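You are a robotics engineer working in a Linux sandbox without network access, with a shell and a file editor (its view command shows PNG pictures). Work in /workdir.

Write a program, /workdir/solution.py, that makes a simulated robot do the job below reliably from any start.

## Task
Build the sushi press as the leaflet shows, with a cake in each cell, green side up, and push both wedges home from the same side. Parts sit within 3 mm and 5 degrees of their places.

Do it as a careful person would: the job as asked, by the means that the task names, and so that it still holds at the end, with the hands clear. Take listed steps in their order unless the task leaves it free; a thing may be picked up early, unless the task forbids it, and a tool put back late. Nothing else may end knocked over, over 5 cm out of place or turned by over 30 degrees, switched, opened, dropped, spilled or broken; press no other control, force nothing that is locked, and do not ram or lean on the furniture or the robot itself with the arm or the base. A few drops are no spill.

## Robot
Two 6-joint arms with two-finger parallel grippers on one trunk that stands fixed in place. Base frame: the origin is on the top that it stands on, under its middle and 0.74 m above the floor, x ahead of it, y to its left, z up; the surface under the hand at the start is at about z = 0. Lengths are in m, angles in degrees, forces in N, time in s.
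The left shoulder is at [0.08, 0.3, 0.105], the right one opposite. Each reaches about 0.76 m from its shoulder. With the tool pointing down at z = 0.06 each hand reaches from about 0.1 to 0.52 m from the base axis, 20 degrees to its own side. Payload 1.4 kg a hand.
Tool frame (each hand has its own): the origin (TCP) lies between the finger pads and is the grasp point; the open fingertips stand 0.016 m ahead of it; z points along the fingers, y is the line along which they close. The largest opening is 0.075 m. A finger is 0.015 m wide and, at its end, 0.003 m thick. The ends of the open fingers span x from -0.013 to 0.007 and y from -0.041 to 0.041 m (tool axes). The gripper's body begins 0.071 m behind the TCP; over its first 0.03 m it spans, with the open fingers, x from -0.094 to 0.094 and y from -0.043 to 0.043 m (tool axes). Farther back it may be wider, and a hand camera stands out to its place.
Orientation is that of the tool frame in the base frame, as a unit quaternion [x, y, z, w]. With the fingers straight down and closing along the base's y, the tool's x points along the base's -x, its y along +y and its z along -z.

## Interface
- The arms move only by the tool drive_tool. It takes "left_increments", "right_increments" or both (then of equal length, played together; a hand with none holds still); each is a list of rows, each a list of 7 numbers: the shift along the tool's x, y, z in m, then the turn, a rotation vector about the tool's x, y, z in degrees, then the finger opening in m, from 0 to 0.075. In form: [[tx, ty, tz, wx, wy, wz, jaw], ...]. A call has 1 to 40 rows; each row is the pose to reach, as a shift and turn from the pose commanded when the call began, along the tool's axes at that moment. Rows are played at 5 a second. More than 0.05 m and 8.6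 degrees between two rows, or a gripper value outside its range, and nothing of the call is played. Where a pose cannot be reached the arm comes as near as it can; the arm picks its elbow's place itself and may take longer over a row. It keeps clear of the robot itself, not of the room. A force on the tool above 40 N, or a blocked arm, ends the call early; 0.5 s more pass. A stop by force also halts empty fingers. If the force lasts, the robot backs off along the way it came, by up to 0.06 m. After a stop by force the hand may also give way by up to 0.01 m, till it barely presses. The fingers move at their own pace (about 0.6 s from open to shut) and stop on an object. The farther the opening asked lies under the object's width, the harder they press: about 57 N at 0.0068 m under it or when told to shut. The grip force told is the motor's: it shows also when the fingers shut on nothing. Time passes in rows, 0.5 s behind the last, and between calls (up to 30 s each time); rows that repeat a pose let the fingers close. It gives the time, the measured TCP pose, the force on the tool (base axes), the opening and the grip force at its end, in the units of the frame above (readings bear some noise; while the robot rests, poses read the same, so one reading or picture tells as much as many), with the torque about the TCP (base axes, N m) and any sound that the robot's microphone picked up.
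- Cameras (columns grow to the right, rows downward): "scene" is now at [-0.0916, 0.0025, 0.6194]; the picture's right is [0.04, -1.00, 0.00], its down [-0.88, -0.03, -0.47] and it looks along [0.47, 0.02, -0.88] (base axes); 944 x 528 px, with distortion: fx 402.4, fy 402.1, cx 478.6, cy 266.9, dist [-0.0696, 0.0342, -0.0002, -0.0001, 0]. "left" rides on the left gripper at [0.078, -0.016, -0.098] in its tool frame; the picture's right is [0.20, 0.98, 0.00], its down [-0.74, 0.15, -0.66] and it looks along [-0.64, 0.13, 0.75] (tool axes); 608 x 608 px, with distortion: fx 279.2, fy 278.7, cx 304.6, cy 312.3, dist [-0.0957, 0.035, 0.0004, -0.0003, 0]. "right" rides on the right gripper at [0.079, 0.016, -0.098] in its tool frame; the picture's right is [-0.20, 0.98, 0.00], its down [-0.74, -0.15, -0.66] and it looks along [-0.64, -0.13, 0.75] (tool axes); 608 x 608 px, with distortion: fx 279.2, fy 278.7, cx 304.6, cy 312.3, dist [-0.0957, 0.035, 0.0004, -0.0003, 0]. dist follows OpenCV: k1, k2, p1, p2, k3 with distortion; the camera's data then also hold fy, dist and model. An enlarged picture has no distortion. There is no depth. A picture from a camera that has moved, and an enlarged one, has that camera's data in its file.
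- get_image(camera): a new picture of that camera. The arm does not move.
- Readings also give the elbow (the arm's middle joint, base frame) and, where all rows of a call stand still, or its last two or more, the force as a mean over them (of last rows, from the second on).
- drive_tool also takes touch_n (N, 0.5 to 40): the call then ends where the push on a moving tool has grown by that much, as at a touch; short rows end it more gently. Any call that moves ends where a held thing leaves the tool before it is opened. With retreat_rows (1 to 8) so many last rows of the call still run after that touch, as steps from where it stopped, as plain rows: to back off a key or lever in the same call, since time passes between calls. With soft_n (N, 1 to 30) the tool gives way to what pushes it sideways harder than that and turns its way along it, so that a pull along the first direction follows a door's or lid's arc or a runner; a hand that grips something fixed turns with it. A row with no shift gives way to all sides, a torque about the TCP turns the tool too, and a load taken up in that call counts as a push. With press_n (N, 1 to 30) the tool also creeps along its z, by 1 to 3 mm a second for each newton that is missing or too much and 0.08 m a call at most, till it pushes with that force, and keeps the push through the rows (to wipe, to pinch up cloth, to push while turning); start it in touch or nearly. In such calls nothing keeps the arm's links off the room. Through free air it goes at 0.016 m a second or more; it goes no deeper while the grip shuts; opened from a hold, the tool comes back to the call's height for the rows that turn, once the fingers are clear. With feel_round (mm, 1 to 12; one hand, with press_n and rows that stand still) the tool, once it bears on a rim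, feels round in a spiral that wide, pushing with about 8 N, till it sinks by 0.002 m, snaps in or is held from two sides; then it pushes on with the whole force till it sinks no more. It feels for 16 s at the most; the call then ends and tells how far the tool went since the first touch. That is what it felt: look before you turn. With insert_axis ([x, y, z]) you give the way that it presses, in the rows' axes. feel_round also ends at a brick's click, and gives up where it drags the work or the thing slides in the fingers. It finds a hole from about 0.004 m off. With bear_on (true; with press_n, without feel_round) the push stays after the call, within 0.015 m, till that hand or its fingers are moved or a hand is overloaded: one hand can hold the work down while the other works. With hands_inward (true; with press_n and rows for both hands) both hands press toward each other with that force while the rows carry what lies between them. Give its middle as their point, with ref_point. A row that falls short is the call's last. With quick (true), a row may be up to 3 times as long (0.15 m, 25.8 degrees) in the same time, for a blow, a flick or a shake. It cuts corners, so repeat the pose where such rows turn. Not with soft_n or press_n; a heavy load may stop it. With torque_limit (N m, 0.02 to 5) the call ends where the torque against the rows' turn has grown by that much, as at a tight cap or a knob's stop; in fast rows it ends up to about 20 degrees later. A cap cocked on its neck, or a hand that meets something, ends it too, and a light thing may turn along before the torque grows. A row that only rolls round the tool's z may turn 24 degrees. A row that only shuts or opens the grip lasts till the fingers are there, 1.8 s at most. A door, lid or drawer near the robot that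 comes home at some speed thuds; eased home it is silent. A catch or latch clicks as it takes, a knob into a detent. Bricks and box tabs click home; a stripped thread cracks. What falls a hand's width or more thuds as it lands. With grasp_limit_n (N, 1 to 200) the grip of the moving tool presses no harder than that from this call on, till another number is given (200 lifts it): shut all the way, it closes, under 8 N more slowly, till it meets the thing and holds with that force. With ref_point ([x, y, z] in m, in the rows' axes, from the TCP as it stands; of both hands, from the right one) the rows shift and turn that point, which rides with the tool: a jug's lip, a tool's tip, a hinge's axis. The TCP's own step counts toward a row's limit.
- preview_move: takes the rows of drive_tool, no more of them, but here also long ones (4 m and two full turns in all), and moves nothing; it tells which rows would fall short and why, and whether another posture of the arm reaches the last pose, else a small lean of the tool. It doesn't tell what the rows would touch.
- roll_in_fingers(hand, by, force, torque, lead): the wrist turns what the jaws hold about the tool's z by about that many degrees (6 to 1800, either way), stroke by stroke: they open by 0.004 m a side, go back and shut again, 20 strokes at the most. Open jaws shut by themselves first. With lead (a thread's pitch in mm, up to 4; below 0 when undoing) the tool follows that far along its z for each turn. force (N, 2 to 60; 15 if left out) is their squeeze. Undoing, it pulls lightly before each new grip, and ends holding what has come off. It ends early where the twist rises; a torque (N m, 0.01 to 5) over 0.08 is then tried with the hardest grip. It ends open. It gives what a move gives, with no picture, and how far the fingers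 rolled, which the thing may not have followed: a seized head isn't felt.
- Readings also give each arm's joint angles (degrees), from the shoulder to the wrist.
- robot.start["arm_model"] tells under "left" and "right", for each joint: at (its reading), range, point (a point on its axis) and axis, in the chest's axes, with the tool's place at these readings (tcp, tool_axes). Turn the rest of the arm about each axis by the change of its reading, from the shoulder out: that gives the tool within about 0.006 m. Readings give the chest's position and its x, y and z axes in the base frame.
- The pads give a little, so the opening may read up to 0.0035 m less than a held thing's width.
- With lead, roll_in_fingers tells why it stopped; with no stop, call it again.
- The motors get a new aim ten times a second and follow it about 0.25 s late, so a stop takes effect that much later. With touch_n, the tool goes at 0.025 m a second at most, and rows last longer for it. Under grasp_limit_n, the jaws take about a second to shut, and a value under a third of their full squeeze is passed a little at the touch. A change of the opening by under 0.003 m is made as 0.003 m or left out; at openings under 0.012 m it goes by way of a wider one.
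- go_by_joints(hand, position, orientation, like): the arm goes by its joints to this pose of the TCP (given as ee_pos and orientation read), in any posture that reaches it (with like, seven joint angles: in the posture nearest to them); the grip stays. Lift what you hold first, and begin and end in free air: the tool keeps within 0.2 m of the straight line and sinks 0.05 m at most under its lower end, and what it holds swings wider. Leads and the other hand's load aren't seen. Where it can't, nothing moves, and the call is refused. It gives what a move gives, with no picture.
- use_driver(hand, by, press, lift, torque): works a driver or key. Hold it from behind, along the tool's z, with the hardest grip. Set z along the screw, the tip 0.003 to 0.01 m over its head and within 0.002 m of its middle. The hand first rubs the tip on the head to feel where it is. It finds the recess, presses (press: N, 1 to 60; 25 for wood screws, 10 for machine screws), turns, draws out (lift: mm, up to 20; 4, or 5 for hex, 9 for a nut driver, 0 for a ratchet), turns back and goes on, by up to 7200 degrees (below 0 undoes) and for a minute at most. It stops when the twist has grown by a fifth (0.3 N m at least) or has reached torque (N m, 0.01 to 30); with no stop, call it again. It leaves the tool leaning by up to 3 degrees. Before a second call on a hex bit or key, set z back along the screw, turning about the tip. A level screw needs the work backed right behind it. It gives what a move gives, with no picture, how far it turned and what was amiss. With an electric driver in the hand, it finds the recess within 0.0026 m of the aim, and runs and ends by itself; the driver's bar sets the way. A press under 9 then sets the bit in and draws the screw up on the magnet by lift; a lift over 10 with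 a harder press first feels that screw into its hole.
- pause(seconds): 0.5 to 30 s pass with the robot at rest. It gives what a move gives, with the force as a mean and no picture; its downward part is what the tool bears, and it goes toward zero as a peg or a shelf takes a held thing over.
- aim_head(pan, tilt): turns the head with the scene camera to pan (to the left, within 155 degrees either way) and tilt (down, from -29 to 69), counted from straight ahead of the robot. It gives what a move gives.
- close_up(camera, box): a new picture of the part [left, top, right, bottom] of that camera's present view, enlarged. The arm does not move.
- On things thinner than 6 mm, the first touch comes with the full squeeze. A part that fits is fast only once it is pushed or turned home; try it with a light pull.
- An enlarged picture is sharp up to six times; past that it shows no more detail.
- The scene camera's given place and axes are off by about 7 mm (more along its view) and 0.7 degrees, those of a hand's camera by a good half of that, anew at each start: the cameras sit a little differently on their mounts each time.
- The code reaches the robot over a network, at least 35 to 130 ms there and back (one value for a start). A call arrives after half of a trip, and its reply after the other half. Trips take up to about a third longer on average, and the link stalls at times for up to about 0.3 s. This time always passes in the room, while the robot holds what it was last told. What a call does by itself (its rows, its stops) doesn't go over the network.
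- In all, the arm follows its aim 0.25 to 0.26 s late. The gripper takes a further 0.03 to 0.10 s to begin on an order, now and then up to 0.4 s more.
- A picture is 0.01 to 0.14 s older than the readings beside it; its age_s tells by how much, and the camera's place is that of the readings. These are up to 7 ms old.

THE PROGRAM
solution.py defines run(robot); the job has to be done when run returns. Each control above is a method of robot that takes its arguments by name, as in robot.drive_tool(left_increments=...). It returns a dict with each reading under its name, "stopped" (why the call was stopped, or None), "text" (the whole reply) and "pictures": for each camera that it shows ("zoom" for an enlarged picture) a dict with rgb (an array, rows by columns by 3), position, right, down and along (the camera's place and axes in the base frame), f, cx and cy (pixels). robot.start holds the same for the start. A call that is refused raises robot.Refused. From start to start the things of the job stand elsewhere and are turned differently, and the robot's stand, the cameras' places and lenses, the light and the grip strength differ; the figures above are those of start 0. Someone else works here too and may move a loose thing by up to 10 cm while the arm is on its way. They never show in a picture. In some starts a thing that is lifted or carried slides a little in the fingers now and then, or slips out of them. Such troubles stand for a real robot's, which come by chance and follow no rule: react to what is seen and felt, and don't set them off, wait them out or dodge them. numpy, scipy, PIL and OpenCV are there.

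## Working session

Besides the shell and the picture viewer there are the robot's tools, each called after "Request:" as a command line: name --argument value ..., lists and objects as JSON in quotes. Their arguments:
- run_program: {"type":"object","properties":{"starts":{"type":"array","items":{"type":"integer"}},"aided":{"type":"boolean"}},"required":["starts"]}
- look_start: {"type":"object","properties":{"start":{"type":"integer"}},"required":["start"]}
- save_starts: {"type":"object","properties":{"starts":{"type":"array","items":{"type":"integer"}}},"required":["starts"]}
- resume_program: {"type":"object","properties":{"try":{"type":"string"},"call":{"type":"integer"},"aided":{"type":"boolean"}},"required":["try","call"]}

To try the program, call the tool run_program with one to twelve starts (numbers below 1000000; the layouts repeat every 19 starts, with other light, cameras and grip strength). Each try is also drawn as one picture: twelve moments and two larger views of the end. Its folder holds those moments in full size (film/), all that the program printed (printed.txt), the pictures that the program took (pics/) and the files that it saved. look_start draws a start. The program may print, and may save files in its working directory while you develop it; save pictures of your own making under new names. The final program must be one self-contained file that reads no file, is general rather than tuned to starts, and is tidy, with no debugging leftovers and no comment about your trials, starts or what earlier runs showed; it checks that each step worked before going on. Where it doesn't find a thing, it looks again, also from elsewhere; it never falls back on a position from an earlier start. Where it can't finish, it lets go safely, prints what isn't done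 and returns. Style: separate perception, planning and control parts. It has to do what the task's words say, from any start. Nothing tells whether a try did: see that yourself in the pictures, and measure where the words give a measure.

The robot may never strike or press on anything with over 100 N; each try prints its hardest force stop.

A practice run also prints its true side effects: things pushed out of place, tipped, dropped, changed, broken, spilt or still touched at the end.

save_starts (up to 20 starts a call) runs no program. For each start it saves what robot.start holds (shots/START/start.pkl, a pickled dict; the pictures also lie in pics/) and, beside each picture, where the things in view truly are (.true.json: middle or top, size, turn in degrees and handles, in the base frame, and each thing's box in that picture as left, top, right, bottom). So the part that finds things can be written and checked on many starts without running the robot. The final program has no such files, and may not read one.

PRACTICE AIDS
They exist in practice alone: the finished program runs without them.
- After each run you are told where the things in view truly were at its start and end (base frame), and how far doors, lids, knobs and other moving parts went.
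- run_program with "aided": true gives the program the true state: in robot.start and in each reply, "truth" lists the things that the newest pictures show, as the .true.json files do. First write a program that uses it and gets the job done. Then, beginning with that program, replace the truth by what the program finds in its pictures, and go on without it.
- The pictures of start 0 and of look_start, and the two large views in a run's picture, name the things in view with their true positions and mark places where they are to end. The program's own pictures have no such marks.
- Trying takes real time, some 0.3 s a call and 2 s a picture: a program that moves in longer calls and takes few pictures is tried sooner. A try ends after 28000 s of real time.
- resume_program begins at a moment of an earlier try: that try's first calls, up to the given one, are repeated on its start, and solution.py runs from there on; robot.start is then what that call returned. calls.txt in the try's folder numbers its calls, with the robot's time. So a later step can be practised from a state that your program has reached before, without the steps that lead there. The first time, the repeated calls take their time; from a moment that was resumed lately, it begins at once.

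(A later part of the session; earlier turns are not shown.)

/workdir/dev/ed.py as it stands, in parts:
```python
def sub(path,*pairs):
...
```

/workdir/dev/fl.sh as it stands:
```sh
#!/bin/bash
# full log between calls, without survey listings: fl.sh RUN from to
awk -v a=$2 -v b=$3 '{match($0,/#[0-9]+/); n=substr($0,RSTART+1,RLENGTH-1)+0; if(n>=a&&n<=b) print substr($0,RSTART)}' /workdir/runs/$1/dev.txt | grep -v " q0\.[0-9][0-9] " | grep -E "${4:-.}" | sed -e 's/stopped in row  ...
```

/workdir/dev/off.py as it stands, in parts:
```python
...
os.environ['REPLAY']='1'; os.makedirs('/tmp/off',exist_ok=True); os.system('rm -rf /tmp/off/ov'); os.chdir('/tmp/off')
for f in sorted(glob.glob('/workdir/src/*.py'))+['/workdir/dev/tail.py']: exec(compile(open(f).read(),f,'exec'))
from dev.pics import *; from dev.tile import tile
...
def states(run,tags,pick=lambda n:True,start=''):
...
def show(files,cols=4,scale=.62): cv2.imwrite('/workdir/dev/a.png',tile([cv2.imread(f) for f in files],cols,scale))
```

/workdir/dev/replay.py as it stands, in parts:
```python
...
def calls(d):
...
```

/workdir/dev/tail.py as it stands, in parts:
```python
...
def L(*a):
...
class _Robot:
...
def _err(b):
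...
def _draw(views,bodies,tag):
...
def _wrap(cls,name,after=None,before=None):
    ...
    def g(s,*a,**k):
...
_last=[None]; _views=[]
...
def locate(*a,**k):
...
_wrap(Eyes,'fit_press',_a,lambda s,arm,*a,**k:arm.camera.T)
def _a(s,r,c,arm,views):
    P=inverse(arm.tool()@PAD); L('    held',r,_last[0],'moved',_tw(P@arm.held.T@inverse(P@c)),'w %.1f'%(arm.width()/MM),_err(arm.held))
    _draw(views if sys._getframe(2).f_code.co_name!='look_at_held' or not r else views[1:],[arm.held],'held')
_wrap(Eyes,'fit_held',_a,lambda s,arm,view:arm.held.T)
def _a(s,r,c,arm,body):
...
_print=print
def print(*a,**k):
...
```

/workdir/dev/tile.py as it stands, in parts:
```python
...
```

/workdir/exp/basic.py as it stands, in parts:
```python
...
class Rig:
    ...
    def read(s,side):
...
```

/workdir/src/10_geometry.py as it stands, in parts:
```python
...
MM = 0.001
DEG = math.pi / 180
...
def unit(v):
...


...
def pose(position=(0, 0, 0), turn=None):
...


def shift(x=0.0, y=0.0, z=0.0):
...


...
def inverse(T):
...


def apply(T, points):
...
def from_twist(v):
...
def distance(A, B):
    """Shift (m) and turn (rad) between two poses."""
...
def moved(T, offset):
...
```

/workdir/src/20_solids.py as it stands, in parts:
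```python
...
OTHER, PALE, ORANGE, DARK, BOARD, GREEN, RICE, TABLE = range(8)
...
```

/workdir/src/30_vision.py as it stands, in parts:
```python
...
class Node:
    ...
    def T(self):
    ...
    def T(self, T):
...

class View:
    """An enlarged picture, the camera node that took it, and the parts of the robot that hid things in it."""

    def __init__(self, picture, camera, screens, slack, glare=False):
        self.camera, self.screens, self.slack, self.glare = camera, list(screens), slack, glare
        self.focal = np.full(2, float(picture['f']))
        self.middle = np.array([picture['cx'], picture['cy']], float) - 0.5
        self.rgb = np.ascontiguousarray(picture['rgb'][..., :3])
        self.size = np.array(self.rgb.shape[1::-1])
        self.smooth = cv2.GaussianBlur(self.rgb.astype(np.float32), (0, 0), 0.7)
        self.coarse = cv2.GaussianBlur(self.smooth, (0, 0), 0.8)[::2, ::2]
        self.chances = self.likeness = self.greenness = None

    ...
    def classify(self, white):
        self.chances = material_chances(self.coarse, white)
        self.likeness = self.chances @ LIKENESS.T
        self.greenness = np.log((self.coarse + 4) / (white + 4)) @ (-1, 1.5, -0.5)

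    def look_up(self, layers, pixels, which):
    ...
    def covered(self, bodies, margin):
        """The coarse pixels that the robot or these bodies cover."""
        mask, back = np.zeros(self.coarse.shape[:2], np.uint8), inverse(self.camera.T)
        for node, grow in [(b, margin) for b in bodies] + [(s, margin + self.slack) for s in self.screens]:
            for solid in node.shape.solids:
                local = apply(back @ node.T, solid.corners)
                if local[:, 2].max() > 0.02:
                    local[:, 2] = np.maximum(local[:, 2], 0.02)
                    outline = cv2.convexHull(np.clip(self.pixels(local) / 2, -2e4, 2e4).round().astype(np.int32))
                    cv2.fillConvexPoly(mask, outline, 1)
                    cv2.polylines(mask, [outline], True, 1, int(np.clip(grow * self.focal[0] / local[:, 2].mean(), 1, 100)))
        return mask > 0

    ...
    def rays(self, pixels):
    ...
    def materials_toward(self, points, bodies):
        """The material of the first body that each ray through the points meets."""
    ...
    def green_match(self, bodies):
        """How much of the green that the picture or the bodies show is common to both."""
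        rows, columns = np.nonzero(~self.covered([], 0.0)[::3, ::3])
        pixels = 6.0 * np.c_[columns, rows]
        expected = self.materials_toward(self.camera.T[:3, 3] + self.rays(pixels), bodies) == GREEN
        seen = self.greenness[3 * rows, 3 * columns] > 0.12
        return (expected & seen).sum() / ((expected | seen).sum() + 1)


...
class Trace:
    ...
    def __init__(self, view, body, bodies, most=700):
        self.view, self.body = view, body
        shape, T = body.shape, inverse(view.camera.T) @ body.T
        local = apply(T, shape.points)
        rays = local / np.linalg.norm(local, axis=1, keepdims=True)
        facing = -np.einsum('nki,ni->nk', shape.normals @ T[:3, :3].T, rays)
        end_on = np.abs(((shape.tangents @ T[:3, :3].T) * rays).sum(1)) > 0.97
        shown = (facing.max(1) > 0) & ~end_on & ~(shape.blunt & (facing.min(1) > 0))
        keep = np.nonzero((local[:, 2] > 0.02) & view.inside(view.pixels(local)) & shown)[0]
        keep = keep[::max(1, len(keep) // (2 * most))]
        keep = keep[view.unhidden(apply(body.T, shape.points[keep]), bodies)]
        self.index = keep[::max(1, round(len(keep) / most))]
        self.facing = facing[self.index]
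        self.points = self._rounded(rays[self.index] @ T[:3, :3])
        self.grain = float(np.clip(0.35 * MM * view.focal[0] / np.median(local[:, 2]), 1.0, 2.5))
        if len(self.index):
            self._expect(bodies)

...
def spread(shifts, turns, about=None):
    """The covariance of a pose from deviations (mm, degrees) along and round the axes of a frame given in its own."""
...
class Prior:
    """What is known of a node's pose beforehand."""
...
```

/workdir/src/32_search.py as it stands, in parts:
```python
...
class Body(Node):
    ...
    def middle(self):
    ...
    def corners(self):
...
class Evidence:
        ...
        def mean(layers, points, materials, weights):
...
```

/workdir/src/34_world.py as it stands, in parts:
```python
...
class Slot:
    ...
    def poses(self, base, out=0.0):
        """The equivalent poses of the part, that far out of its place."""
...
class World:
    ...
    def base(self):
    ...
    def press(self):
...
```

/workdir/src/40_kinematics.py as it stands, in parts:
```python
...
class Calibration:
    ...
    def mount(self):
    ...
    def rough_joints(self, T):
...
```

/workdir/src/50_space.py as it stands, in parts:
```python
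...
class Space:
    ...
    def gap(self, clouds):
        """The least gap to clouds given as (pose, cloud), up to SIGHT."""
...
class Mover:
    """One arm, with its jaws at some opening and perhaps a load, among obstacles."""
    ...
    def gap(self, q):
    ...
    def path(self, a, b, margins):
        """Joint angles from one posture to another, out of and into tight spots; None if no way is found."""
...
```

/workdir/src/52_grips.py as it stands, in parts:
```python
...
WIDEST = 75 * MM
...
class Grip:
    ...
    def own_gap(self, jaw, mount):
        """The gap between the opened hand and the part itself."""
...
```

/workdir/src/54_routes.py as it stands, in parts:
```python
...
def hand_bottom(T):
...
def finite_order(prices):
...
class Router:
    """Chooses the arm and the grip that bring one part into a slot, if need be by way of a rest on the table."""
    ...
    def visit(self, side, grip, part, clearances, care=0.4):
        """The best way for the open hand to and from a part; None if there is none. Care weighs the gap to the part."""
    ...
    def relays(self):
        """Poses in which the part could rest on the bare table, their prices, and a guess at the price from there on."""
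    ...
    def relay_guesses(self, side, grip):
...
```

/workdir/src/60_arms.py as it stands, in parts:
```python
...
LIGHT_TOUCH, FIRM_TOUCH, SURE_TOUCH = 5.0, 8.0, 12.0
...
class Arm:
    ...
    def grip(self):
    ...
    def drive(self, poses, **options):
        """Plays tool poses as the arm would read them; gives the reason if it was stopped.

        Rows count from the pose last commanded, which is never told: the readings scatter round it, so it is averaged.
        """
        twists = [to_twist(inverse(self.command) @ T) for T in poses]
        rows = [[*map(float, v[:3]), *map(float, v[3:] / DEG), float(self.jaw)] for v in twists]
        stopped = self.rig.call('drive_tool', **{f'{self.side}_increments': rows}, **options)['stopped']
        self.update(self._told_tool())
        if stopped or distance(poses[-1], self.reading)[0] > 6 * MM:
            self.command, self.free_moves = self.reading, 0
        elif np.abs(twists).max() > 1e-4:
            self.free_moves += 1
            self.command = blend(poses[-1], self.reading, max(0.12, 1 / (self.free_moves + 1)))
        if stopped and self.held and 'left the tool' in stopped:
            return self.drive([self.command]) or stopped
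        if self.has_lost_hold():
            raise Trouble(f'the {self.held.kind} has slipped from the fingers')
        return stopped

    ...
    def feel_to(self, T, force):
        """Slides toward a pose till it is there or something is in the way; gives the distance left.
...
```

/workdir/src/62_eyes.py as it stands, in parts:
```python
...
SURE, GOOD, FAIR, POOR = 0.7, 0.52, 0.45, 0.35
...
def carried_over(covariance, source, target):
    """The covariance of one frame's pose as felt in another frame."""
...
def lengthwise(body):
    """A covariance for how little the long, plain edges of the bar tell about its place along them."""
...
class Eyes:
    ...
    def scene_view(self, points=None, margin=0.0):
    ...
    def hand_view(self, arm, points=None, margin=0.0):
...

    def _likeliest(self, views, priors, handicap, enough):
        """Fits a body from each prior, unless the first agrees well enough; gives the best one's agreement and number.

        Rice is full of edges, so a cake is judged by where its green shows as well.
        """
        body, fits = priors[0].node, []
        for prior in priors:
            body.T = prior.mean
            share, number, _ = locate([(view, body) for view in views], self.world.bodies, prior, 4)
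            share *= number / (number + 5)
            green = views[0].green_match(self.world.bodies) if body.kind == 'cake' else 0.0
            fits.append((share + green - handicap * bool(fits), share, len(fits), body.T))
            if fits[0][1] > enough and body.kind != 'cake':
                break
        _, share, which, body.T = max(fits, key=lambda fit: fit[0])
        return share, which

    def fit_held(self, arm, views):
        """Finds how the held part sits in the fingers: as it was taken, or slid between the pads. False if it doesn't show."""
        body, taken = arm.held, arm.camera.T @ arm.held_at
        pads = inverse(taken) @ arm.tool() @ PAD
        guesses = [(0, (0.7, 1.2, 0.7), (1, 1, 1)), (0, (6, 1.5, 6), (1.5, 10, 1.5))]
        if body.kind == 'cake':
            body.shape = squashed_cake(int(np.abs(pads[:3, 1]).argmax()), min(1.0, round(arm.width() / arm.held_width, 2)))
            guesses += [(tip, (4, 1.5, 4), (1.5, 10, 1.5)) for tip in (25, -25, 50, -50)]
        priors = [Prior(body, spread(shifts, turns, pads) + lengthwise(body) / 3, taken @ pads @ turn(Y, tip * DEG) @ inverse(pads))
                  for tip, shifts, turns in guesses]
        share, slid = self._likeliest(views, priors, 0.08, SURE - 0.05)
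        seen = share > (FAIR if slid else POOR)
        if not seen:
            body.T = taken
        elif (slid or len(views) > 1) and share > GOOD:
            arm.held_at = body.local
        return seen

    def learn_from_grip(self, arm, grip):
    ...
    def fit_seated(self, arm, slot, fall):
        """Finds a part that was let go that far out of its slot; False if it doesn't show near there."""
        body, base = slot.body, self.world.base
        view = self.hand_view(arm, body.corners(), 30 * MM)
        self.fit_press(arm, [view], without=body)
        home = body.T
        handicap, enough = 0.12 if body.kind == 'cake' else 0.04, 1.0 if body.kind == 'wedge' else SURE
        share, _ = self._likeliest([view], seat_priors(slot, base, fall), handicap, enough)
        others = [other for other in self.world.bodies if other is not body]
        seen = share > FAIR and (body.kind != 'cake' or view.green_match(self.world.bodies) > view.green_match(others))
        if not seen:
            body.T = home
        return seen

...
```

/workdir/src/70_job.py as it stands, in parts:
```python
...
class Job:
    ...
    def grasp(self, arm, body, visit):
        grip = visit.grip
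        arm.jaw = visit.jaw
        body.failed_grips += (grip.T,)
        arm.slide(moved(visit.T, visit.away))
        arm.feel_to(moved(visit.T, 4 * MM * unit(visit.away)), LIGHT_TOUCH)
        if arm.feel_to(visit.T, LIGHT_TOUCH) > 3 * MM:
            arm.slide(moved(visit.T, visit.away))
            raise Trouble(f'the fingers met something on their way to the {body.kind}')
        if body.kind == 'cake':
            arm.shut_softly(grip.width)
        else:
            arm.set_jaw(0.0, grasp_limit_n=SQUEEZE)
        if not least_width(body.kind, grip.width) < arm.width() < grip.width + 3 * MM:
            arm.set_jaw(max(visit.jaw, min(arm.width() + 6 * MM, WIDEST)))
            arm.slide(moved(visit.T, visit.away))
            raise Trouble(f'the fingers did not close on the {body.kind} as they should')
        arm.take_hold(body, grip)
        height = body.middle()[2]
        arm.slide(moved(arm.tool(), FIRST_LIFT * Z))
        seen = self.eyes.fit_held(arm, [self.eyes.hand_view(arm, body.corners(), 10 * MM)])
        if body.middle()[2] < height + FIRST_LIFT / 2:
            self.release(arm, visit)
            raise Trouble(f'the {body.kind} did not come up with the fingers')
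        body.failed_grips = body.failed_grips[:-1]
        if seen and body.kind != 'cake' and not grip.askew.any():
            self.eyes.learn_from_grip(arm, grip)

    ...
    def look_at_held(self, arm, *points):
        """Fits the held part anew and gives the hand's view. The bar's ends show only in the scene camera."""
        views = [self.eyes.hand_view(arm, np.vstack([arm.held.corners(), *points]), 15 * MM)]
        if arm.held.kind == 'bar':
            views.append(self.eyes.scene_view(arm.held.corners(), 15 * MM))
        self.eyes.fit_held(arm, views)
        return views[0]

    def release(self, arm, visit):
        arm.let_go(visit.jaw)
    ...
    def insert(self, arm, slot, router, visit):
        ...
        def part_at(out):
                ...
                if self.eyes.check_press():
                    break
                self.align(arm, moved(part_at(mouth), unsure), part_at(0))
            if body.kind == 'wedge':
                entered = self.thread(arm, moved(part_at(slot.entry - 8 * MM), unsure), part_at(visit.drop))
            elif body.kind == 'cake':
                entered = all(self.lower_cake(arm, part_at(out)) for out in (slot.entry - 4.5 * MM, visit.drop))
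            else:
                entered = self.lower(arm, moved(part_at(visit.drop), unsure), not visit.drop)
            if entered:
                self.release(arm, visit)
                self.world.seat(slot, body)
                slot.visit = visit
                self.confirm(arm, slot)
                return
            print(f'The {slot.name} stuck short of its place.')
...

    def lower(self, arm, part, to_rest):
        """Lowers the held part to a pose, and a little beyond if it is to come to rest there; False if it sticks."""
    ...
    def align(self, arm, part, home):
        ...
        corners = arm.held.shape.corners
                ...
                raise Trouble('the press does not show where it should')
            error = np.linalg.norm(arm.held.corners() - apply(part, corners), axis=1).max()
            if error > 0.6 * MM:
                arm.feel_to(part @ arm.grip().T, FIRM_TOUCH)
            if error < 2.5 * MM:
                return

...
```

```bash
cd /workdir && cat > dev/bf.py <<'EOF'
exec(open('/workdir/dev/off.py').read())
_log=open('/dev/null','w'); _draw=lambda *a:None
def rel(job,body):
    b=job.world.base; t=[t for t in _truth[0] if t['name']=='cross bar'][0]; bs=[t for t in _truth[0] if t['name']=='sushi press base'][0]
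    return ((body.middle()-b.middle()*(1,1,0))-(np.array(t['centre'])-np.array(bs['centre'])*(1,1,0)))@b.T[:3,:3]/MM
for run,start in [r.split('_') for r in sys.argv[1:]]:
    k=0
    for n,tag,job,extra in states(run,'fit_held',start=start):
        arm=job.arms[extra[0].side]; body=arm.held
        if body.kind!='bar' or job.rig.robot.calls[n][1].get('camera')!='scene': continue
        k+=1
        if k>2: break
        _n[0]=n-2; hv=job.eyes.hand_view(arm,body.corners()); sv=job.eyes.scene_view(body.corners())
        w=job.world; T0=body.T; C0=job.eyes.scene.T
        out=['%s %s #%d before %s'%(run,start[5:],n,rel(job,body))]
        s,m,_=locate([(hv,body)],w.bodies,Prior(body,spread((3,1.5,3),2)),4); out.append('hand %.2f %s'%(s,rel(job,body))); body.T=T0
        s,m,_=locate([(sv,body)],w.bodies,Prior(body,spread((5,5,5),2)),4); out.append('scene %.2f %s'%(s,rel(job,body))); body.T=T0
        s,m,_=locate([(sv,b) for b in w.press()],w.bodies,Prior(job.eyes.scene,carried_over(spread(5,0.6),w.base.T,C0)),4)
        out.append('press %.2f shift %s'%(s,(apply(C0@inverse(job.eyes.scene.T),body.middle())-body.middle())@w.base.T[:3,:3]/MM))
        s,m,_=locate([(sv,body)],w.bodies,Prior(body,spread((5,5,5),2)),4); out.append('scene %.2f %s'%(s,rel(job,body))); body.T=T0
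        _print(*out)
_print([t['size'] for t in _truth[0] if t['name'] in('cross bar','sushi press base')])
EOF
python3 dev/bf.py 034_start2 034_start3 034_start4 027_start5 027_start6
```

```text
034 2 #421 before [-2.5 -0.4 -0.2] hand 0.85 [-1.2 -0.4 -0.1] scene 0.78 [ 0.5  1.1 -1.1] press 0.60 shift [ 0.9 -1.7  0.2] scene 0.77 [-0.3  2.7 -1.2]
034 2 #424 before [0.9 1.  0. ] hand 0.77 [ 0.8  1.3 -1.2] scene 0.79 [ 0.7  0.3 -1. ] press 0.59 shift [ 0.9 -1.6  0.1] scene 0.79 [-0.1  1.8 -1. ]
034 3 #353 before [-4.8  0.2 -1.2] hand 0.73 [-4.4  0.1 -0.8] scene 0.79 [-0.2  0.2  0.9] press 0.70 shift [-0.6 -0.7  0.8] scene 0.80 [0.4 0.6 0.4]
034 3 #356 before [-0.1  1.   0.7] hand 0.75 [-0.9  0.8 -0.6] scene 0.77 [-0.5 -0.3  0.9] press 0.69 shift [-0.6 -0.7  0.8] scene 0.77 [-0.   0.3  0.2]
034 4 #447 before [ 2.2 -0.2  0.9] hand 0.72 [-0.4 -0.   0.6] scene 0.81 [-0.2  0.7  0.7] press 0.71 shift [0.3 0.3 0.6] scene 0.81 [-0.5  0.3  0.1]
034 4 #450 before [1.1 0.2 0.5] hand 0.72 [0.9 0.1 0.2] scene 0.81 [0.  0.3 0.7] press 0.71 shift [0.3 0.3 0.6] scene 0.81 [-0.3  0.   0.1]
027 5 #395 before [ 0.4  0.4 -0.3] hand 0.83 [0.8 0.3 0.1] scene 0.80 [0.4 0.9 0.4] press 0.69 shift [-0.5  0.3  0.2] scene 0.80 [0.9 0.5 0.2]
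027 5 #398 before [ 0.2 -0.4 -0.5] hand 0.82 [ 0.6 -0.6 -0.6] scene 0.80 [ 0.3  0.7 -0.1] press 0.69 shift [-0.5  0.4  0.1] scene 0.81 [ 0.8  0.3 -0.2]
027 6 #394 before [-10.3   0.8  -2.3] hand 0.81 [-7.9  0.2  0.5] scene 0.84 [-3.6  0.5 -0.1] press 0.00 shift [-0. -0.  0.] scene 0.84 [-3.6  0.5 -0.1]
027 6 #415 before [ 1.6  0.2 -0.3] hand 0.77 [ 0.8  0.4 -0.3] scene 0.78 [0.2 0.5 0.3] press 0.71 shift [-0.1 -0.1  0.1] scene 0.78 [0.5 0.6 0.2]
[[0.28, 0.116, 0.14], [0.282, 0.03, 0.014]]
```

```bash
cd /workdir && W=150 dev/fl.sh 034_start2 415 447 "press|held"; grep "check" runs/034_start2/dev.txt | cut -c1-90 | head -24; cat src/40_kinematics.py | sed -n 60,137p
```

```text
#421 held True 0.70/746 moved [2.8 -0. -1.6 -1.5 -1. 0.1] w 29.3 err [-7.8 6.7 0.6] yaw -89/90 tilt 2/2
#421 press right True 0.63/802 cam moved [-2.4 0. 0.1 0.1 -0.1 0.4]
#424 held True 0.72/752 moved [0.5 -0.6 2.1 -1. -0.1 0.1] w 29.3 err [-5.7 6.4 -2.2] yaw -89/90 tilt 1/1
#424 press right True 0.67/822 cam moved [-1.1 0.3 -0.3 0. 0.2 0.2]
#427 held True 0.63/751 moved [-0.4 0.1 0.9 -0.3 0.1 0.2] w 29.3 err [-4.7 6.3 -2.9] yaw -89/90 tilt 1/1
#427 press right True 0.68/852 cam moved [-0.5 0. 0.3 -0. 0.1 0.1]
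#430 held True 0.60/767 moved [-0.3 -0.4 1.7 0.1 0.6 0.3] w 29.3 err [-3.9 7.6 -4.5] yaw -90/90 tilt 1/1
#430 press right True 0.68/846 cam moved [0.4 -0.1 0.2 -0. 0.1 -0.1]
#437 held True 0.65/736 moved [-0.2 0. -1. 1. -0.5 -0.6] w 29.3 err [-3.7 7.3 -3.6] yaw -89/90 tilt 1/2
#437 press right True 0.67/850 cam moved [0.1 0. 0.3 -0. 0. -0.1]
#440 held True 0.64/752 moved [0.2 -0.3 0.9 0.5 0.5 0.2] w 29.3 err [-3.2 7.5 -4.5] yaw -90/90 tilt 1/1
#440 press right True 0.67/837 cam moved [0.1 -0.1 0.3 0. 0. 0. ]
#443 held True 0.67/748 moved [0.3 0. -0.5 0.2 0.1 -0.1] w 29.3 err [-3.8 6.6 -3.9] yaw -90/90 tilt 0/0
#443 press right True 0.69/822 cam moved [-0. 0.1 0.2 0. 0. -0. ]
#446 held True 0.70/746 moved [0.8 0.5 -1.5 -0.4 -0.7 -0.2] w 29.3 err [-4.7 6.4 -2.6] yaw -90/90 tilt 1/0
#446 press right True 0.69/823 cam moved [-0.4 -0.2 -0.4 0. -0.1 0.1]
 155   61 #14     check False 0.72/608 [0. 0. 0. 0. 0. 0.]
 169   79 #19     check False 0.00/0 [0. 0. 0. 0. 0. 0.]
 179   93 #23     check False 0.73/722 [0. 0. 0. 0. 0. 0.]
 190  107 #27     check False 0.73/622 [0. 0. 0. 0. 0. 0.]
 200  120 #31     check False 0.71/627 [0. 0. 0. 0. 0. 0.]
 220  150 #42     check False 0.75/632 [0. 0. 0. 0. 0. 0.]
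 228  160 #46     check False 0.78/688 [0. 0. 0. 0. 0. 0.]
 241  182 #53     check False 0.74/632 [0. 0. 0. 0. 0. 0.]
 249  190 #56     check False 0.76/957 [0. 0. 0. 0. 0. 0.]
 257  196 #59     check False 0.77/581 [0. 0. 0. 0. 0. 0.]
 273  217 #72     check False 0.75/632 [0. 0. 0. 0. 0. 0.]
 292  236 #84     check False 0.71/764 [0. 0. 0. 0. 0. 0.]
 322  267 #109     check False 0.73/1184 [0. 0. 0. 0. 0. 0.]
 367  317 #138     check False 0.69/1513 [0. 0. 0. 0. 0. 0.]
 425  389 #172     check False 0.00/0 [0. 0. 0. 0. 0. 0.]
 481  463 #215     check False 0.71/7364 [0. 0. 0. 0. 0. 0.]
 507  502 #235     check False 0.69/1821 [0. 0. 0. 0. 0. 0.]
 548  548 #267     check False 0.69/1977 [0. 0. 0. 0. 0. 0.]
 601  606 #294     check False 0.69/2118 [0. 0. 0. 0. 0. 0.]
 675  671 #322     check False 0.64/2363 [0. 0. 0. 0. 0. 0.]
 764  753 #359     check False 0.62/2687 [0. 0. 0. 0. 0. 0.]
 832  812 #387     check False 0.55/2952 [0. 0. 0. 0. 0. 0.]
 874  864 #415     check False 0.60/2395 [0. 0. 0. 0. 0. 0.]
 927  905 #435     check False 0.60/2358 [0. 0. 0. 0. 0. 0.]

    def __init__(self, side, mount):
        self.side, self.told_mount = side, mount
        self.state, self.covariance = np.zeros(21), np.zeros((21, 21))
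        self.rest, self.rest_at = np.zeros(6), np.zeros(6)
        self.doubt(1.0)

    def doubt(self, share):
        """Adds that share of the first uncertainty."""
        self.covariance = self.covariance + np.diag((share * self.DEVIATIONS) ** 2)

    def _foot(self, state):
        return pose(ARM_FOOT[self.side]) @ from_twist(state[6:12]) @ pose(-ARM_FOOT[self.side])

    def _loads(self, q):
        links = link_poses(self.side, q)
        outward = links[0][:3, 0]
        return np.array([sum(9.81 * mass * (apply(links[k], centre) - links[j][:3, 3]) @ outward
                             for k, centre, mass in self.MASSES if k >= j) for j in (1, 2, 3)]) - (5, 5, 0)

    def _model(self, q, state, loads):
        return self._foot(state) @ tool_pose(self.side, q + state[:6] + np.r_[0, state[18:] * loads, 0, 0])

    def mount(self):
        return self.told_mount @ from_twist(self.state[self.MOUNT])

    def tool(self, q):
        """The true tool pose. What the model left unexplained at the last picture counts near that posture."""
        near = math.exp(-(np.linalg.norm(q - self.rest_at) / (25 * DEG)) ** 2)
        return self._model(q, self.state, self._loads(q)) @ from_twist(near * self.rest)

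    def links(self, q):
        foot = self._foot(self.state)
        return [foot @ T for T in link_poses(self.side, q + self.state[:6])]

    def rough_joints(self, T):
        return joint_angles(self.side, inverse(self._foot(self.state)) @ T) - self.state[:6]

    def joints(self, T):
        q = goal = self.rough_joints(T)
        for _ in range(2):
            if np.isfinite(q).all():
                q = q + np.nan_to_num(goal - self.rough_joints(self.tool(q)))
        return q

    def _camera(self, q):
        """The camera's pose by the model, its derivative by the state, and its covariance."""
        loads = self._loads(q)

        def at(state):
            return self._model(q, state, loads) @ self.told_mount @ from_twist(state[self.MOUNT])
        C = at(self.state)
        H = np.column_stack([to_twist(inverse(C) @ at(self.state + 1e-5 * e)) / 1e-5 for e in np.eye(21)])
        return C, H, H @ self.covariance @ H.T + spread(0.8, 0.2)

    def expected_camera(self, q):
        C, _, S = self._camera(q)
        return C, S

    def learn(self, q, camera, covariance):
        """Takes in the camera's pose and covariance as fitted with the expected camera for a prior."""
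        C, H, S = self._camera(q)
        gain = self.covariance @ H.T @ np.linalg.inv(S)
        self.state = self.state + gain @ to_twist(inverse(C) @ camera)
        self.covariance = self.covariance - gain @ (S - covariance) @ gain.T
        self.doubt(0.02)
        self.pin(q, camera)

    def pin(self, q, camera):
        self.rest_at = q
        self.rest = to_twist(inverse(self._model(q, self.state, self._loads(q))) @ camera @ inverse(self.mount()))

    def learn_mount(self, mount, covariance):
        H = np.eye(21)[self.MOUNT]
        gain = self.covariance @ H.T @ np.linalg.inv(H @ self.covariance @ H.T + covariance)
        self.state = self.state + gain @ to_twist(inverse(self.mount()) @ mount)
        self.covariance = self.covariance - gain @ H @ self.covariance
```

```bash
cd /workdir && cat dev/pics.py | head -30; cat > dev/sc.py <<'EOF'
# where is the command after a stop?
import sys,glob,pickle,numpy as np
sys.path.insert(0,'/workdir')
for f in ['/workdir/src/10_geometry.py']: exec(open(f).read())
np.set_printoptions(precision=1,suppress=True,linewidth=200)
def load(d):
    f=open(d+'/calls.pkl','rb'); out=[]
    while True:
        try: c=pickle.load(f)
        except EOFError: return out
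        if c[0]=='drive_tool': c[2].pop('pictures',0); out.append(c)
rows=[]
for d in sys.argv[1:]:
    calls=load(d)
    for side in ('left','right'):
        cs=[c for c in calls if side+'_increments' in c[1]]
        R=[pose(c[2][side+'_ee_pos'],Rotation.from_quat(c[2][side+'_orientation']).as_matrix()) for c in cs]
        S=[[from_twist(np.r_[r[:3],np.array(r[3:6])*DEG]) for r in c[1][side+'_increments']] for c in cs]
        st=[c[2]['stopped'] for c in cs]
        for k in range(3,len(cs)-3):
            if not st[k] or 'touch_n' not in cs[k][1] or st[k-1] or st[k-2]: continue
            e=k
            while e+1<len(cs) and st[e+1]: e+=1
            if e+3>=len(cs) or st[e+2]: continue
            before=[R[k-1],R[k-2]@S[k-1][-1]]
            if not st[k-3]: before.append(R[k-3]@S[k-2][-1]@S[k-1][-1])
            C0=np.mean([b[:3,3] for b in before],0); B=before[0].copy(); B[:3,3]=C0
            goal=(B@S[k][-1])[:3,3]; u=unit(goal-C0)
            after=[]; acc=np.eye(4)
            for j in range(e+1,e+4):
                if st[j]: break
                acc=acc@S[j][-1]
                if np.linalg.norm(acc[:3,3])<0.075: after.append((R[j]@inverse(acc))[:3,3])
            if not after: continue
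            C1=np.mean(after,0); r=R[e][:3,3]
            lat=lambda v:v-u*(u@v)
            rows.append((lat(r-C0)/MM,lat(C1-C0)/MM,u@(C1-r)/MM,e-k+1,np.linalg.norm(goal-r)/MM))
a=np.array([r[0] for r in rows]); b=np.array([r[1] for r in rows]); one=np.array([r[3] for r in rows])==1
for m,name in ((one,'single'),(~one,'multi')):
    print(name,m.sum(),'rms reading-lat',np.sqrt((a[m]**2).sum(1).mean()),'cmd-lat',np.sqrt((b[m]**2).sum(1).mean()),'cmd-reading',np.sqrt(((a-b)[m]**2).sum(1).mean()),'slope',(a[m]*b[m]).sum()/(a[m]**2).sum(),'along',np.percentile([r[2] for r,x in zip(rows,m) if x],[10,50,90]))
for r in sorted(rows,key=lambda r:-np.linalg.norm(r[0]))[:12]: print(r[0],r[1],'%.1f %d %.0f'%r[2:])
EOF
python3 dev/sc.py runs/034_* runs/029_* runs/027_*
```

```text
# load(run) -> {call: (kw, rep)} with pictures decoded lazily
import glob,pickle,cv2
def load(run,start=''):
    f=open(sorted(glob.glob('/workdir/runs/%s*%s'%(run,start)))[0]+'/calls.pkl','rb'); out=[]
    while True:
        try: out.append(pickle.load(f))
        except EOFError: return out
def pic(call,name='zoom'):
    p=dict(call[2]['pictures'][name]); p['rgb']=cv2.imdecode(p['rgb'],-1); return p
single 37 rms reading-lat 1.1597415081562692 cmd-lat 1.3960610178989508 cmd-reading 0.6502560467960693 slope 1.0673431317105553 along [-1.2 -0.7  0.7]
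multi 22 rms reading-lat 2.1718588310377496 cmd-lat 1.9069061496363584 cmd-reading 1.2509827033193857 slope 0.7195618157568349 along [-1.  -0.2  2.7]
[ 4.6  1.1 -0.1] [ 3.1  0.7 -0.1] 3.9 3 20
[ 1.6 -4.3 -0. ] [ 1.  -5.1 -0. ] -0.7 2 10
[ 3.8  1.1 -0.1] [ 1.6  1.  -0. ] 2.7 3 19
[ 3.3  0.4 -0. ] [ 1.9 -0.2 -0. ] 2.7 2 21
[ 2.6  1.5 -0.1] [ 3.6  1.3 -0.1] -0.3 1 12
[-0.4  3.   0. ] [-0.3  2.8  0. ] -0.1 1 4
[ 0.2  2.9 -0.1] [ 0.8  0.6 -0. ] 1.7 3 16
[ 2.2 -0.8  0.1] [ 1.9 -0.2  0.1] -0.0 2 16
[-1.2 -1.7  0. ] [-0.9 -1.7  0. ] -0.9 1 4
[-0.3  1.9  0. ] [-0.8  2.3  0.1] -0.3 2 4
[-1.5  1.2  0. ] [-2.3  2.2  0. ] -1.6 2 8
[-1.7 -0.6 -0. ] [0.8 0.5 0. ] 1.1 2 41
```

```bash
cd /workdir && W=150 dev/fl.sh 034_start1 296 320; cat > dev/q.py <<'EOF'
exec(open('/workdir/dev/off.py').read())
for n,tag,job,extra in states('034','put',lambda n:n==318,'start1'):
    arm=job.arms[extra[0].side]; slot=extra[1]; g=arm.grip()
    _print(g.T[:3,3]/MM,g.T[:3,:3].round(2).tolist(),[g.own_gap(min(g.width+2*c*MM,WIDEST),arm.calibration.mount())/MM for c in (1.8,3,5,8)])
    r=Router(job.world,job.calibrations,arm.held,slot); gs=r.relay_guesses(arm.side,g); _print(np.isfinite(gs).sum(),np.sort(gs)[:5])
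EOF
python3 dev/q.py; python3 dev/tile.py 4 0.7 1 runs/034_start1/ov/30[89]_* runs/034_start1/ov/31[0-9]_*; ls runs/034_start1/ov/30[89]_* runs/034_start1/ov/31[0-9]_*
```

```text
#296 loose cake True 0.16/406 moved [0.4 -0.3 0. -0.1 -0.2 -0.8] cam [-1.2 -0.2 -0.4 -0. 0.1 0. ] err [-1.1 0.9 -0.3] yaw 127/-53 tilt 0/0
#298 drive right 4 [6. 0.1 21.3] T5.0 F [-1.3 0.1 0.8] w 68.3 
#298 feel_to left 1.5 [0.9 -1.1 0.5] 0.2 deg
#299 drive right 2 [0.9 0. 4. ] T5.0 F [-0.9 0.1 0.6] w 68.3 
#299 feel_to left 1.7 [1.4 -0.5 0.9] 0.2 deg
#301 shut 2.0 w 46.9 N 2.2
#304 shut 2.0 w 46.5 N 2.2
#307 shut 2.0 w 44.9 N 2.1
#309 held True 0.36/302 moved [-1.4 0.2 -0. -0.4 -0.3 -0.3] w 44.9 err [-1.2 0.9 0.1] yaw 127/-53 tilt 1/0
#310 check False 0.60/3039 [0. 0. 0. 0. 0. 0.]
#310 PUT right w50 tilt 15 cam-low jaw 60 g0.0 c0.8 drop 0.028 at [323.8 -48.6 88.6]
#314 held True 0.59/241 moved [0.6 -0.1 -0.3 0.4 -0.8 0.2] w 44.9 err [-0.7 1.3 -0.6] yaw 90/-90 tilt 1/0
#314 press right True 0.53/847 cam moved [0.4 -0.9 0. -0.3 -0.1 0.1]
#315 drive right 2 [-0.8 -0.3 0.2] T8.0 F [-1.4 -0.9 -1.2] w 44.9 
#315 feel_to left 0.3 [-0.1 0.2 0.2] 0.2 deg
#316 drive right 3 [3.2 0. 12.1] T5.0 F [0.9 0.7 0.6] w 44.9 
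#316 feel_to left 1.6 [-1.3 0.1 -1. ] 0.3 deg
#317 held True 0.54/183 moved [3. -0.4 2.5 0.3 41.8 -0.1] w 44.9 err [-0.7 -7.8 -3.2] yaw 90/-90 tilt 42/1
#317 !! The right cake stuck short of its place.
#319 check False 0.58/2235 [0. 0. 0. 0. 0. 0.]
#319 PUT None
#319 !! right cake: no place for the cake as it is held.
[-8.5  0.1 33.9] [[-0.56, 0.0, 0.83], [0.01, 1.0, 0.0], [-0.83, 0.01, -0.56]] [2.0131550263613462, 3.2131250482052565, 5.21307485178113, 8.213001303374767]
919 [8.8 8.8 8.8 8.8 8.9]
runs/034_start1/ov/309_086_held.jpg
runs/034_start1/ov/314_087_held.jpg
runs/034_start1/ov/314_088_press.jpg
runs/034_start1/ov/317_089_held.jpg
```

View /workdir/dev/a.png

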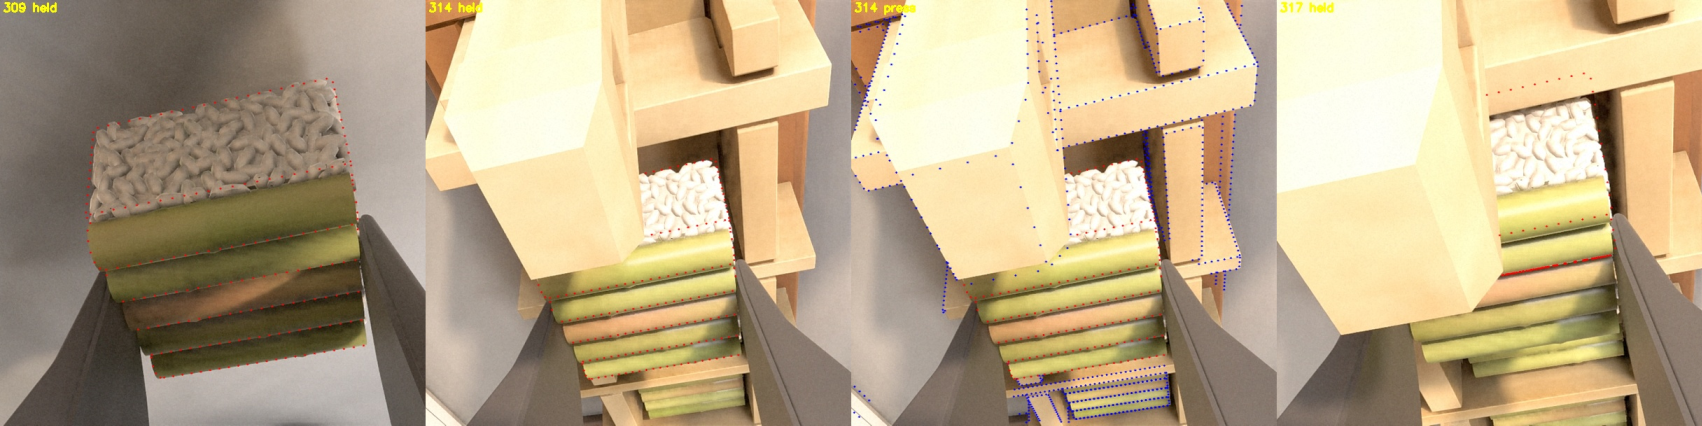

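```bash
cd /workdir && cat > dev/q.py <<'EOF'
exec(open('/workdir/dev/off.py').read())
_loc0=locate
def locate(pairs,bodies,prior,*a,**k):
    r=_loc0(pairs,bodies,prior,*a,**k)
    _print('   %.2f/%d green %.2f tilt %.0f'%(r[0],r[1],pairs[0][0].green_match(bodies),math.acos(min(1,prior.node.T[2,2]))/DEG),prior.node.middle()/MM)
    return r
for n,tag,job,extra in states('034','fit_held',lambda n:n in(314,317),'start1'):
    arm=job.arms[extra[0].side]; v=job.eyes.hand_view(arm,arm.held.corners()); T=arm.held.T; _print('prior green',v.green_match(job.world.bodies),job.eyes.whites)
    rows, columns = np.indices(v.greenness.shape); px=2.0*np.c_[columns.ravel(),rows.ravel()]
    exp=(v.materials_toward(v.camera.T[:3,3]+v.rays(px),job.world.bodies)==GREEN).reshape(rows.shape)
    im=np.dstack([exp*255,(v.greenness>0.12)*255,v.covered([],0)*128]).astype(np.uint8)
    cv2.imwrite('/tmp/off/g%d.png'%n,cv2.resize(im,None,fx=2,fy=2))
    job.eyes.fit_held(arm,[v])
show(['/tmp/off/g314.png','/tmp/off/g317.png'],2,.7)
EOF
python3 dev/q.py
```

```text
prior green 0.29500520291363164 {'scene': [array([150.5, 143.1, 136.7], dtype=float32)], 'left': [array([164. , 156.8, 152.3], dtype=float32), array([148.2, 137.7, 129.1], dtype=float32)], 'right': [array([183.5, 173.1, 163.3], dtype=float32), array([180.5, 167.6, 157.9], dtype=float32)]}
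   0.81/156 green 0.30 tilt 1 [324.3 -45.7  88.4]
   0.81/157 green 0.30 tilt 1 [324.3 -45.6  88.3]
   0.42/263 green 0.21 tilt 43 [324.8 -60.4  82.3]
   0.81/153 green 0.30 tilt 1 [324.3 -45.5  88.2]
   0.81/278 green 0.20 tilt 41 [325.  -60.4  89.8]
   0.59/241 green 0.25 tilt 45 [323.1 -45.5  82.6]
   2  646 #314     held True 0.59/241 moved [ 0.6 -0.1 -0.3  0.4 -0.8  0.2] w 44.9 err [-0.7  1.3 -0.6] yaw 90/-90 tilt 1/0
prior green 0.30214344600164883 {'scene': [array([150.5, 143.1, 136.7], dtype=float32)], 'left': [array([164. , 156.8, 152.3], dtype=float32), array([148.2, 137.7, 129.1], dtype=float32)], 'right': [array([183.5, 173.1, 163.3], dtype=float32), array([180.5, 167.6, 157.9], dtype=float32)]}
   0.78/109 green 0.30 tilt 1 [323.  -45.8  75.1]
   0.80/109 green 0.31 tilt 0 [322.9 -45.1  74.5]
   0.99/141 green 0.21 tilt 42 [323.3 -54.8  72.8]
   0.78/123 green 0.30 tilt 3 [322.4 -39.4  70. ]
   0.58/82 green 0.12 tilt 69 [323.8 -58.4  79.3]
   0.54/183 green 0.27 tilt 52 [321.6 -39.   76.8]
   4  653 #317     held True 0.54/183 moved [ 3.  -0.4  2.5  0.3 41.8 -0.1] w 44.9 err [-0.7 -7.8 -3.2] yaw 90/-90 tilt 42/1
```

View /workdir/dev/a.png

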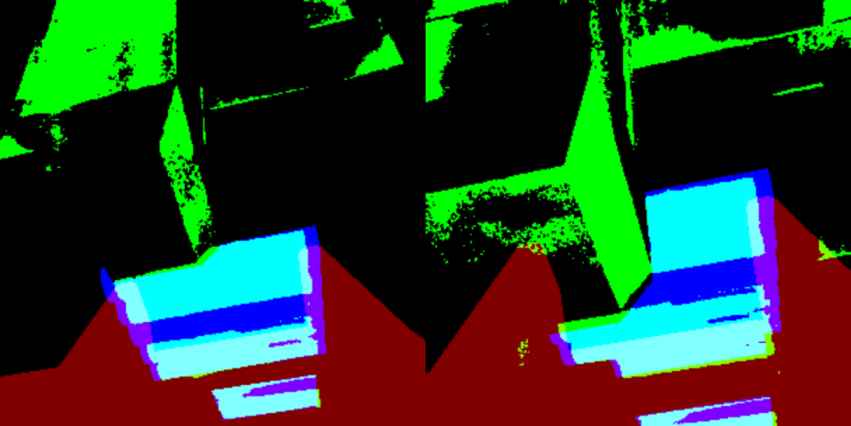

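```bash
cd /workdir && cat > /tmp/e.py <<'EOF'
import sys; sys.path.insert(0,'dev')
from ed import *
sub('src/30_vision.py',
'''                if local[:, 2].max() > 0.02:
                    local[:, 2] = np.maximum(local[:, 2], 0.02)
                    outline''','''                if local[:, 2].max() > NEAREST:
                    local = cut_at_camera(local)
                    outline''',
'''class View:''','''NEAREST = 0.02


def cut_at_camera(corners):
    """Corners for the part of a convex solid that lies well in front of the camera."""
    front, back = corners[corners[:, 2] > NEAREST, None], corners[corners[:, 2] <= NEAREST]
    cuts = back + (front - back) * (NEAREST - back[:, 2:]) / (front[..., 2:] - back[:, 2:])
    return np.vstack([front[:, 0], cuts.reshape(-1, 3)])


class View:''',
'''        self.greenness = np.log((self.coarse + 4) / (white + 4)) @ (-1, 1.5, -0.5)
''','''        self.green = (np.log((self.coarse + 4) / (white + 4)) @ (-1, 1.5, -0.5) > 0.12) & (self.coarse[..., 0] < 245)
''',
'''self.likeness = self.greenness = None''','''self.likeness = self.green = None''',
'''        seen = self.greenness[3 * rows, 3 * columns] > 0.12
''','''        seen = self.green[3 * rows, 3 * columns]
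''',
'''(local[:, 2] > 0.02) & view.inside''','''(local[:, 2] > NEAREST) & view.inside''')
sub('src/62_eyes.py',
'''    def _likeliest(self, views, priors''','''    def _likeliest(self, view, priors''',
'''            share, number, _ = locate([(view, body) for view in views], self.world.bodies, prior, 4)
            share *= number / (number + 5)
            green = views[0].green_match''','''            share, number, _ = locate([(view, body)], self.world.bodies, prior, 4)
            share *= number / (number + 5)
            green = view.green_match''',
'''def fit_held(self, arm, views):''','''def fit_held(self, arm, view):''',
'''self._likeliest(views, priors, 0.08''','''self._likeliest(view, priors, 0.08''',
'''        elif (slid or len(views) > 1) and share > GOOD:
            arm.held_at = body.local
        return seen
''','''        elif slid and share > GOOD:
            arm.held_at = body.local
        return seen

    def fit_bar_ends(self, arm):
        """Finds how far along it the bar is held. Its ends show only in the scene camera."""
        bar, before = arm.held, arm.held.T
        view = self.scene_view(bar.corners(), 15 * MM)
        share, number, _ = locate([(view, bar)], self.world.bodies, Prior(bar, spread(2, 1) + lengthwise(bar)), 4)
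        along = (inverse(before) @ bar.T)[0, 3] if share > GOOD and number > 100 else 0.0
        bar.T = before @ shift(x=along / MM)
''',
'''self._likeliest([view], seat_priors''','''self._likeliest(view, seat_priors''')
sub('src/70_job.py',
'''self.eyes.fit_held(arm, [self.eyes.hand_view(arm, body.corners(), 10 * MM)])''','''self.eyes.fit_held(arm, self.eyes.hand_view(arm, body.corners(), 10 * MM))''',
'''        """Fits the held part anew and gives the hand's view. The bar's ends show only in the scene camera."""
        views = [self.eyes.hand_view(arm, np.vstack([arm.held.corners(), *points]), 15 * MM)]
        if arm.held.kind == 'bar':
            views.append(self.eyes.scene_view(arm.held.corners(), 15 * MM))
        self.eyes.fit_held(arm, views)
        return views[0]
''','''        """Fits the held part anew and gives the hand's view, which also shows the points."""
        view = self.eyes.hand_view(arm, np.vstack([arm.held.corners(), *points]), 15 * MM)
        self.eyes.fit_held(arm, view)
        return view
''',
'''            error = np.linalg.norm(arm.held.corners() - apply(part, corners), axis=1).max()
            if error > 0.6 * MM:
                arm.feel_to(part @ arm.grip().T, FIRM_TOUCH)
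''','''            if arm.held.kind == 'bar':
                self.eyes.fit_bar_ends(arm)
            error = np.linalg.norm(arm.held.corners() - apply(part, corners), axis=1).max()
            if error > 0.6 * MM and 1.5 * MM < arm.feel_to(part @ arm.grip().T, FIRM_TOUCH) < 4 * MM:
                arm.feel_to(part @ arm.grip().T, FIRM_TOUCH)
''',
'''                entered = self.lower(arm, moved(part_at(visit.drop), unsure), not visit.drop)
            if entered:
''','''                entered = self.lower(arm, moved(part_at(visit.drop), unsure), not visit.drop)
                # A part that jams well inside is let go there: drawn back, it could lift the press.
                entered |= body.T[2, 3] < part_at(slot.entry - 12 * MM)[2, 3]
            if entered:
''')
sub('src/60_arms.py',
'''        if stopped or distance(poses[-1], self.reading)[0] > 6 * MM:''','''        missed = distance(poses[-1], self.reading)[0]
        if stopped or missed > 6 * MM:''',
'''max(0.12, 1 / (self.free_moves + 1)))''','''max(0.45 if missed > 1.8 * MM else 0.12, 1 / (self.free_moves + 1)))''')
sub('dev/tail.py',
'''def _a(s,r,c,arm,views):
    P=''','''def _a(s,r,c,arm,view):
    P=''',
'''    _draw(views if sys._getframe(2).f_code.co_name!='look_at_held' or not r else views[1:],[arm.held],'held')
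''','''    _draw([view],[arm.held],'held')
_wrap(Eyes,'fit_bar_ends',lambda s,r,c,arm:(L('    ends',_last[0],(arm.held.middle()-c)/MM,_err(arm.held),'base',_err(s.world.base)),_draw(_views[-1:],[arm.held],'ends')),lambda s,arm:arm.held.middle())
''')
sub('dev/cc.py','job.eyes.fit_held(arm,[v])','job.eyes.fit_held(arm,v)')
EOF
python3 /tmp/e.py; grep -n "def shift" -A3 src/10_geometry.py; sed -i 's/v.greenness>0.12/v.green/; s/v.greenness.shape/v.green.shape/; s/fit_held(arm,\[v\])/fit_held(arm,v)/' dev/q.py; python3 dev/q.py | grep -v whites | cut -c1-120; cat > dev/q2.py <<'EOF'
exec(open('/workdir/dev/off.py').read())
for n,tag,job,extra in states('034','put',lambda n:n==318,'start1'):
    arm=job.arms[extra[0].side]; slot=extra[1]; g=arm.grip()
    r=Router(job.world,job.calibrations,arm.held,slot); gs=r.relay_guesses(arm.side,g); poses=r.relays[0]
    for j in finite_order(gs)[:60:12]:
        T=poses[j]@g.T; c=arm.calibration; _print(gs[j].round(1),poses[j][2,:3],hand_bottom(T)/MM,Mover(c,r.spaces[arm.side],0.06).gap(c.rough_joints(T))/MM)
EOF
python3 dev/q2.py
```

```text
40:def shift(x=0.0, y=0.0, z=0.0):
41-    return pose((x, y, z))
42-
43-
prior green 0.6702536510376633 {'scene': [array([150.5, 143.1, 136.7], dtype=float32)], 'left': [array([164. , 156.8, 15
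   0.81/156 green 0.68 tilt 1 [324.3 -45.7  88.4]
   0.81/157 green 0.68 tilt 1 [324.3 -45.6  88.3]
   0.42/263 green 0.43 tilt 43 [324.8 -60.4  82.3]
   0.81/153 green 0.68 tilt 1 [324.3 -45.5  88.2]
   0.81/278 green 0.52 tilt 41 [325.  -60.4  89.8]
   0.59/241 green 0.46 tilt 45 [323.1 -45.5  82.6]
   3  646 #314     held True 0.59/241 moved [ 0.6 -0.1 -0.3  0.4 -0.8  0.2] w 44.9 err [-0.7  1.3 -0.6] yaw 90/-90 tilt 
prior green 0.6075709779179811 {'scene': [array([150.5, 143.1, 136.7], dtype=float32)], 'left': [array([164. , 156.8, 15
   0.78/109 green 0.62 tilt 1 [323.  -45.8  75.1]
   0.80/109 green 0.62 tilt 0 [322.9 -45.1  74.5]
   0.99/141 green 0.68 tilt 42 [323.3 -54.8  72.8]
   0.78/123 green 0.61 tilt 3 [322.4 -39.4  70. ]
   0.58/82 green 0.55 tilt 69 [323.8 -58.4  79.3]
   0.54/183 green 0.53 tilt 52 [321.6 -39.   76.8]
   6  653 #317     held True 0.54/183 moved [ 3.  -0.4  2.5  0.3 41.8 -0.1] w 44.9 err [-0.7 -7.8 -3.2] yaw 90/-90 tilt 
8.8 [0. 0. 1.] 7.708377621283828 -2.5700808465480804
8.9 [0. 0. 1.] 7.708377621283828 -2.5700808465480804
9.0 [0. 0. 1.] 7.708377621283828 -2.5700808465480804
9.0 [0. 0. 1.] 7.708377621283828 -2.5700808465480804
9.0 [0. 0. 1.] 7.708377621283828 -46.62330722808838
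```

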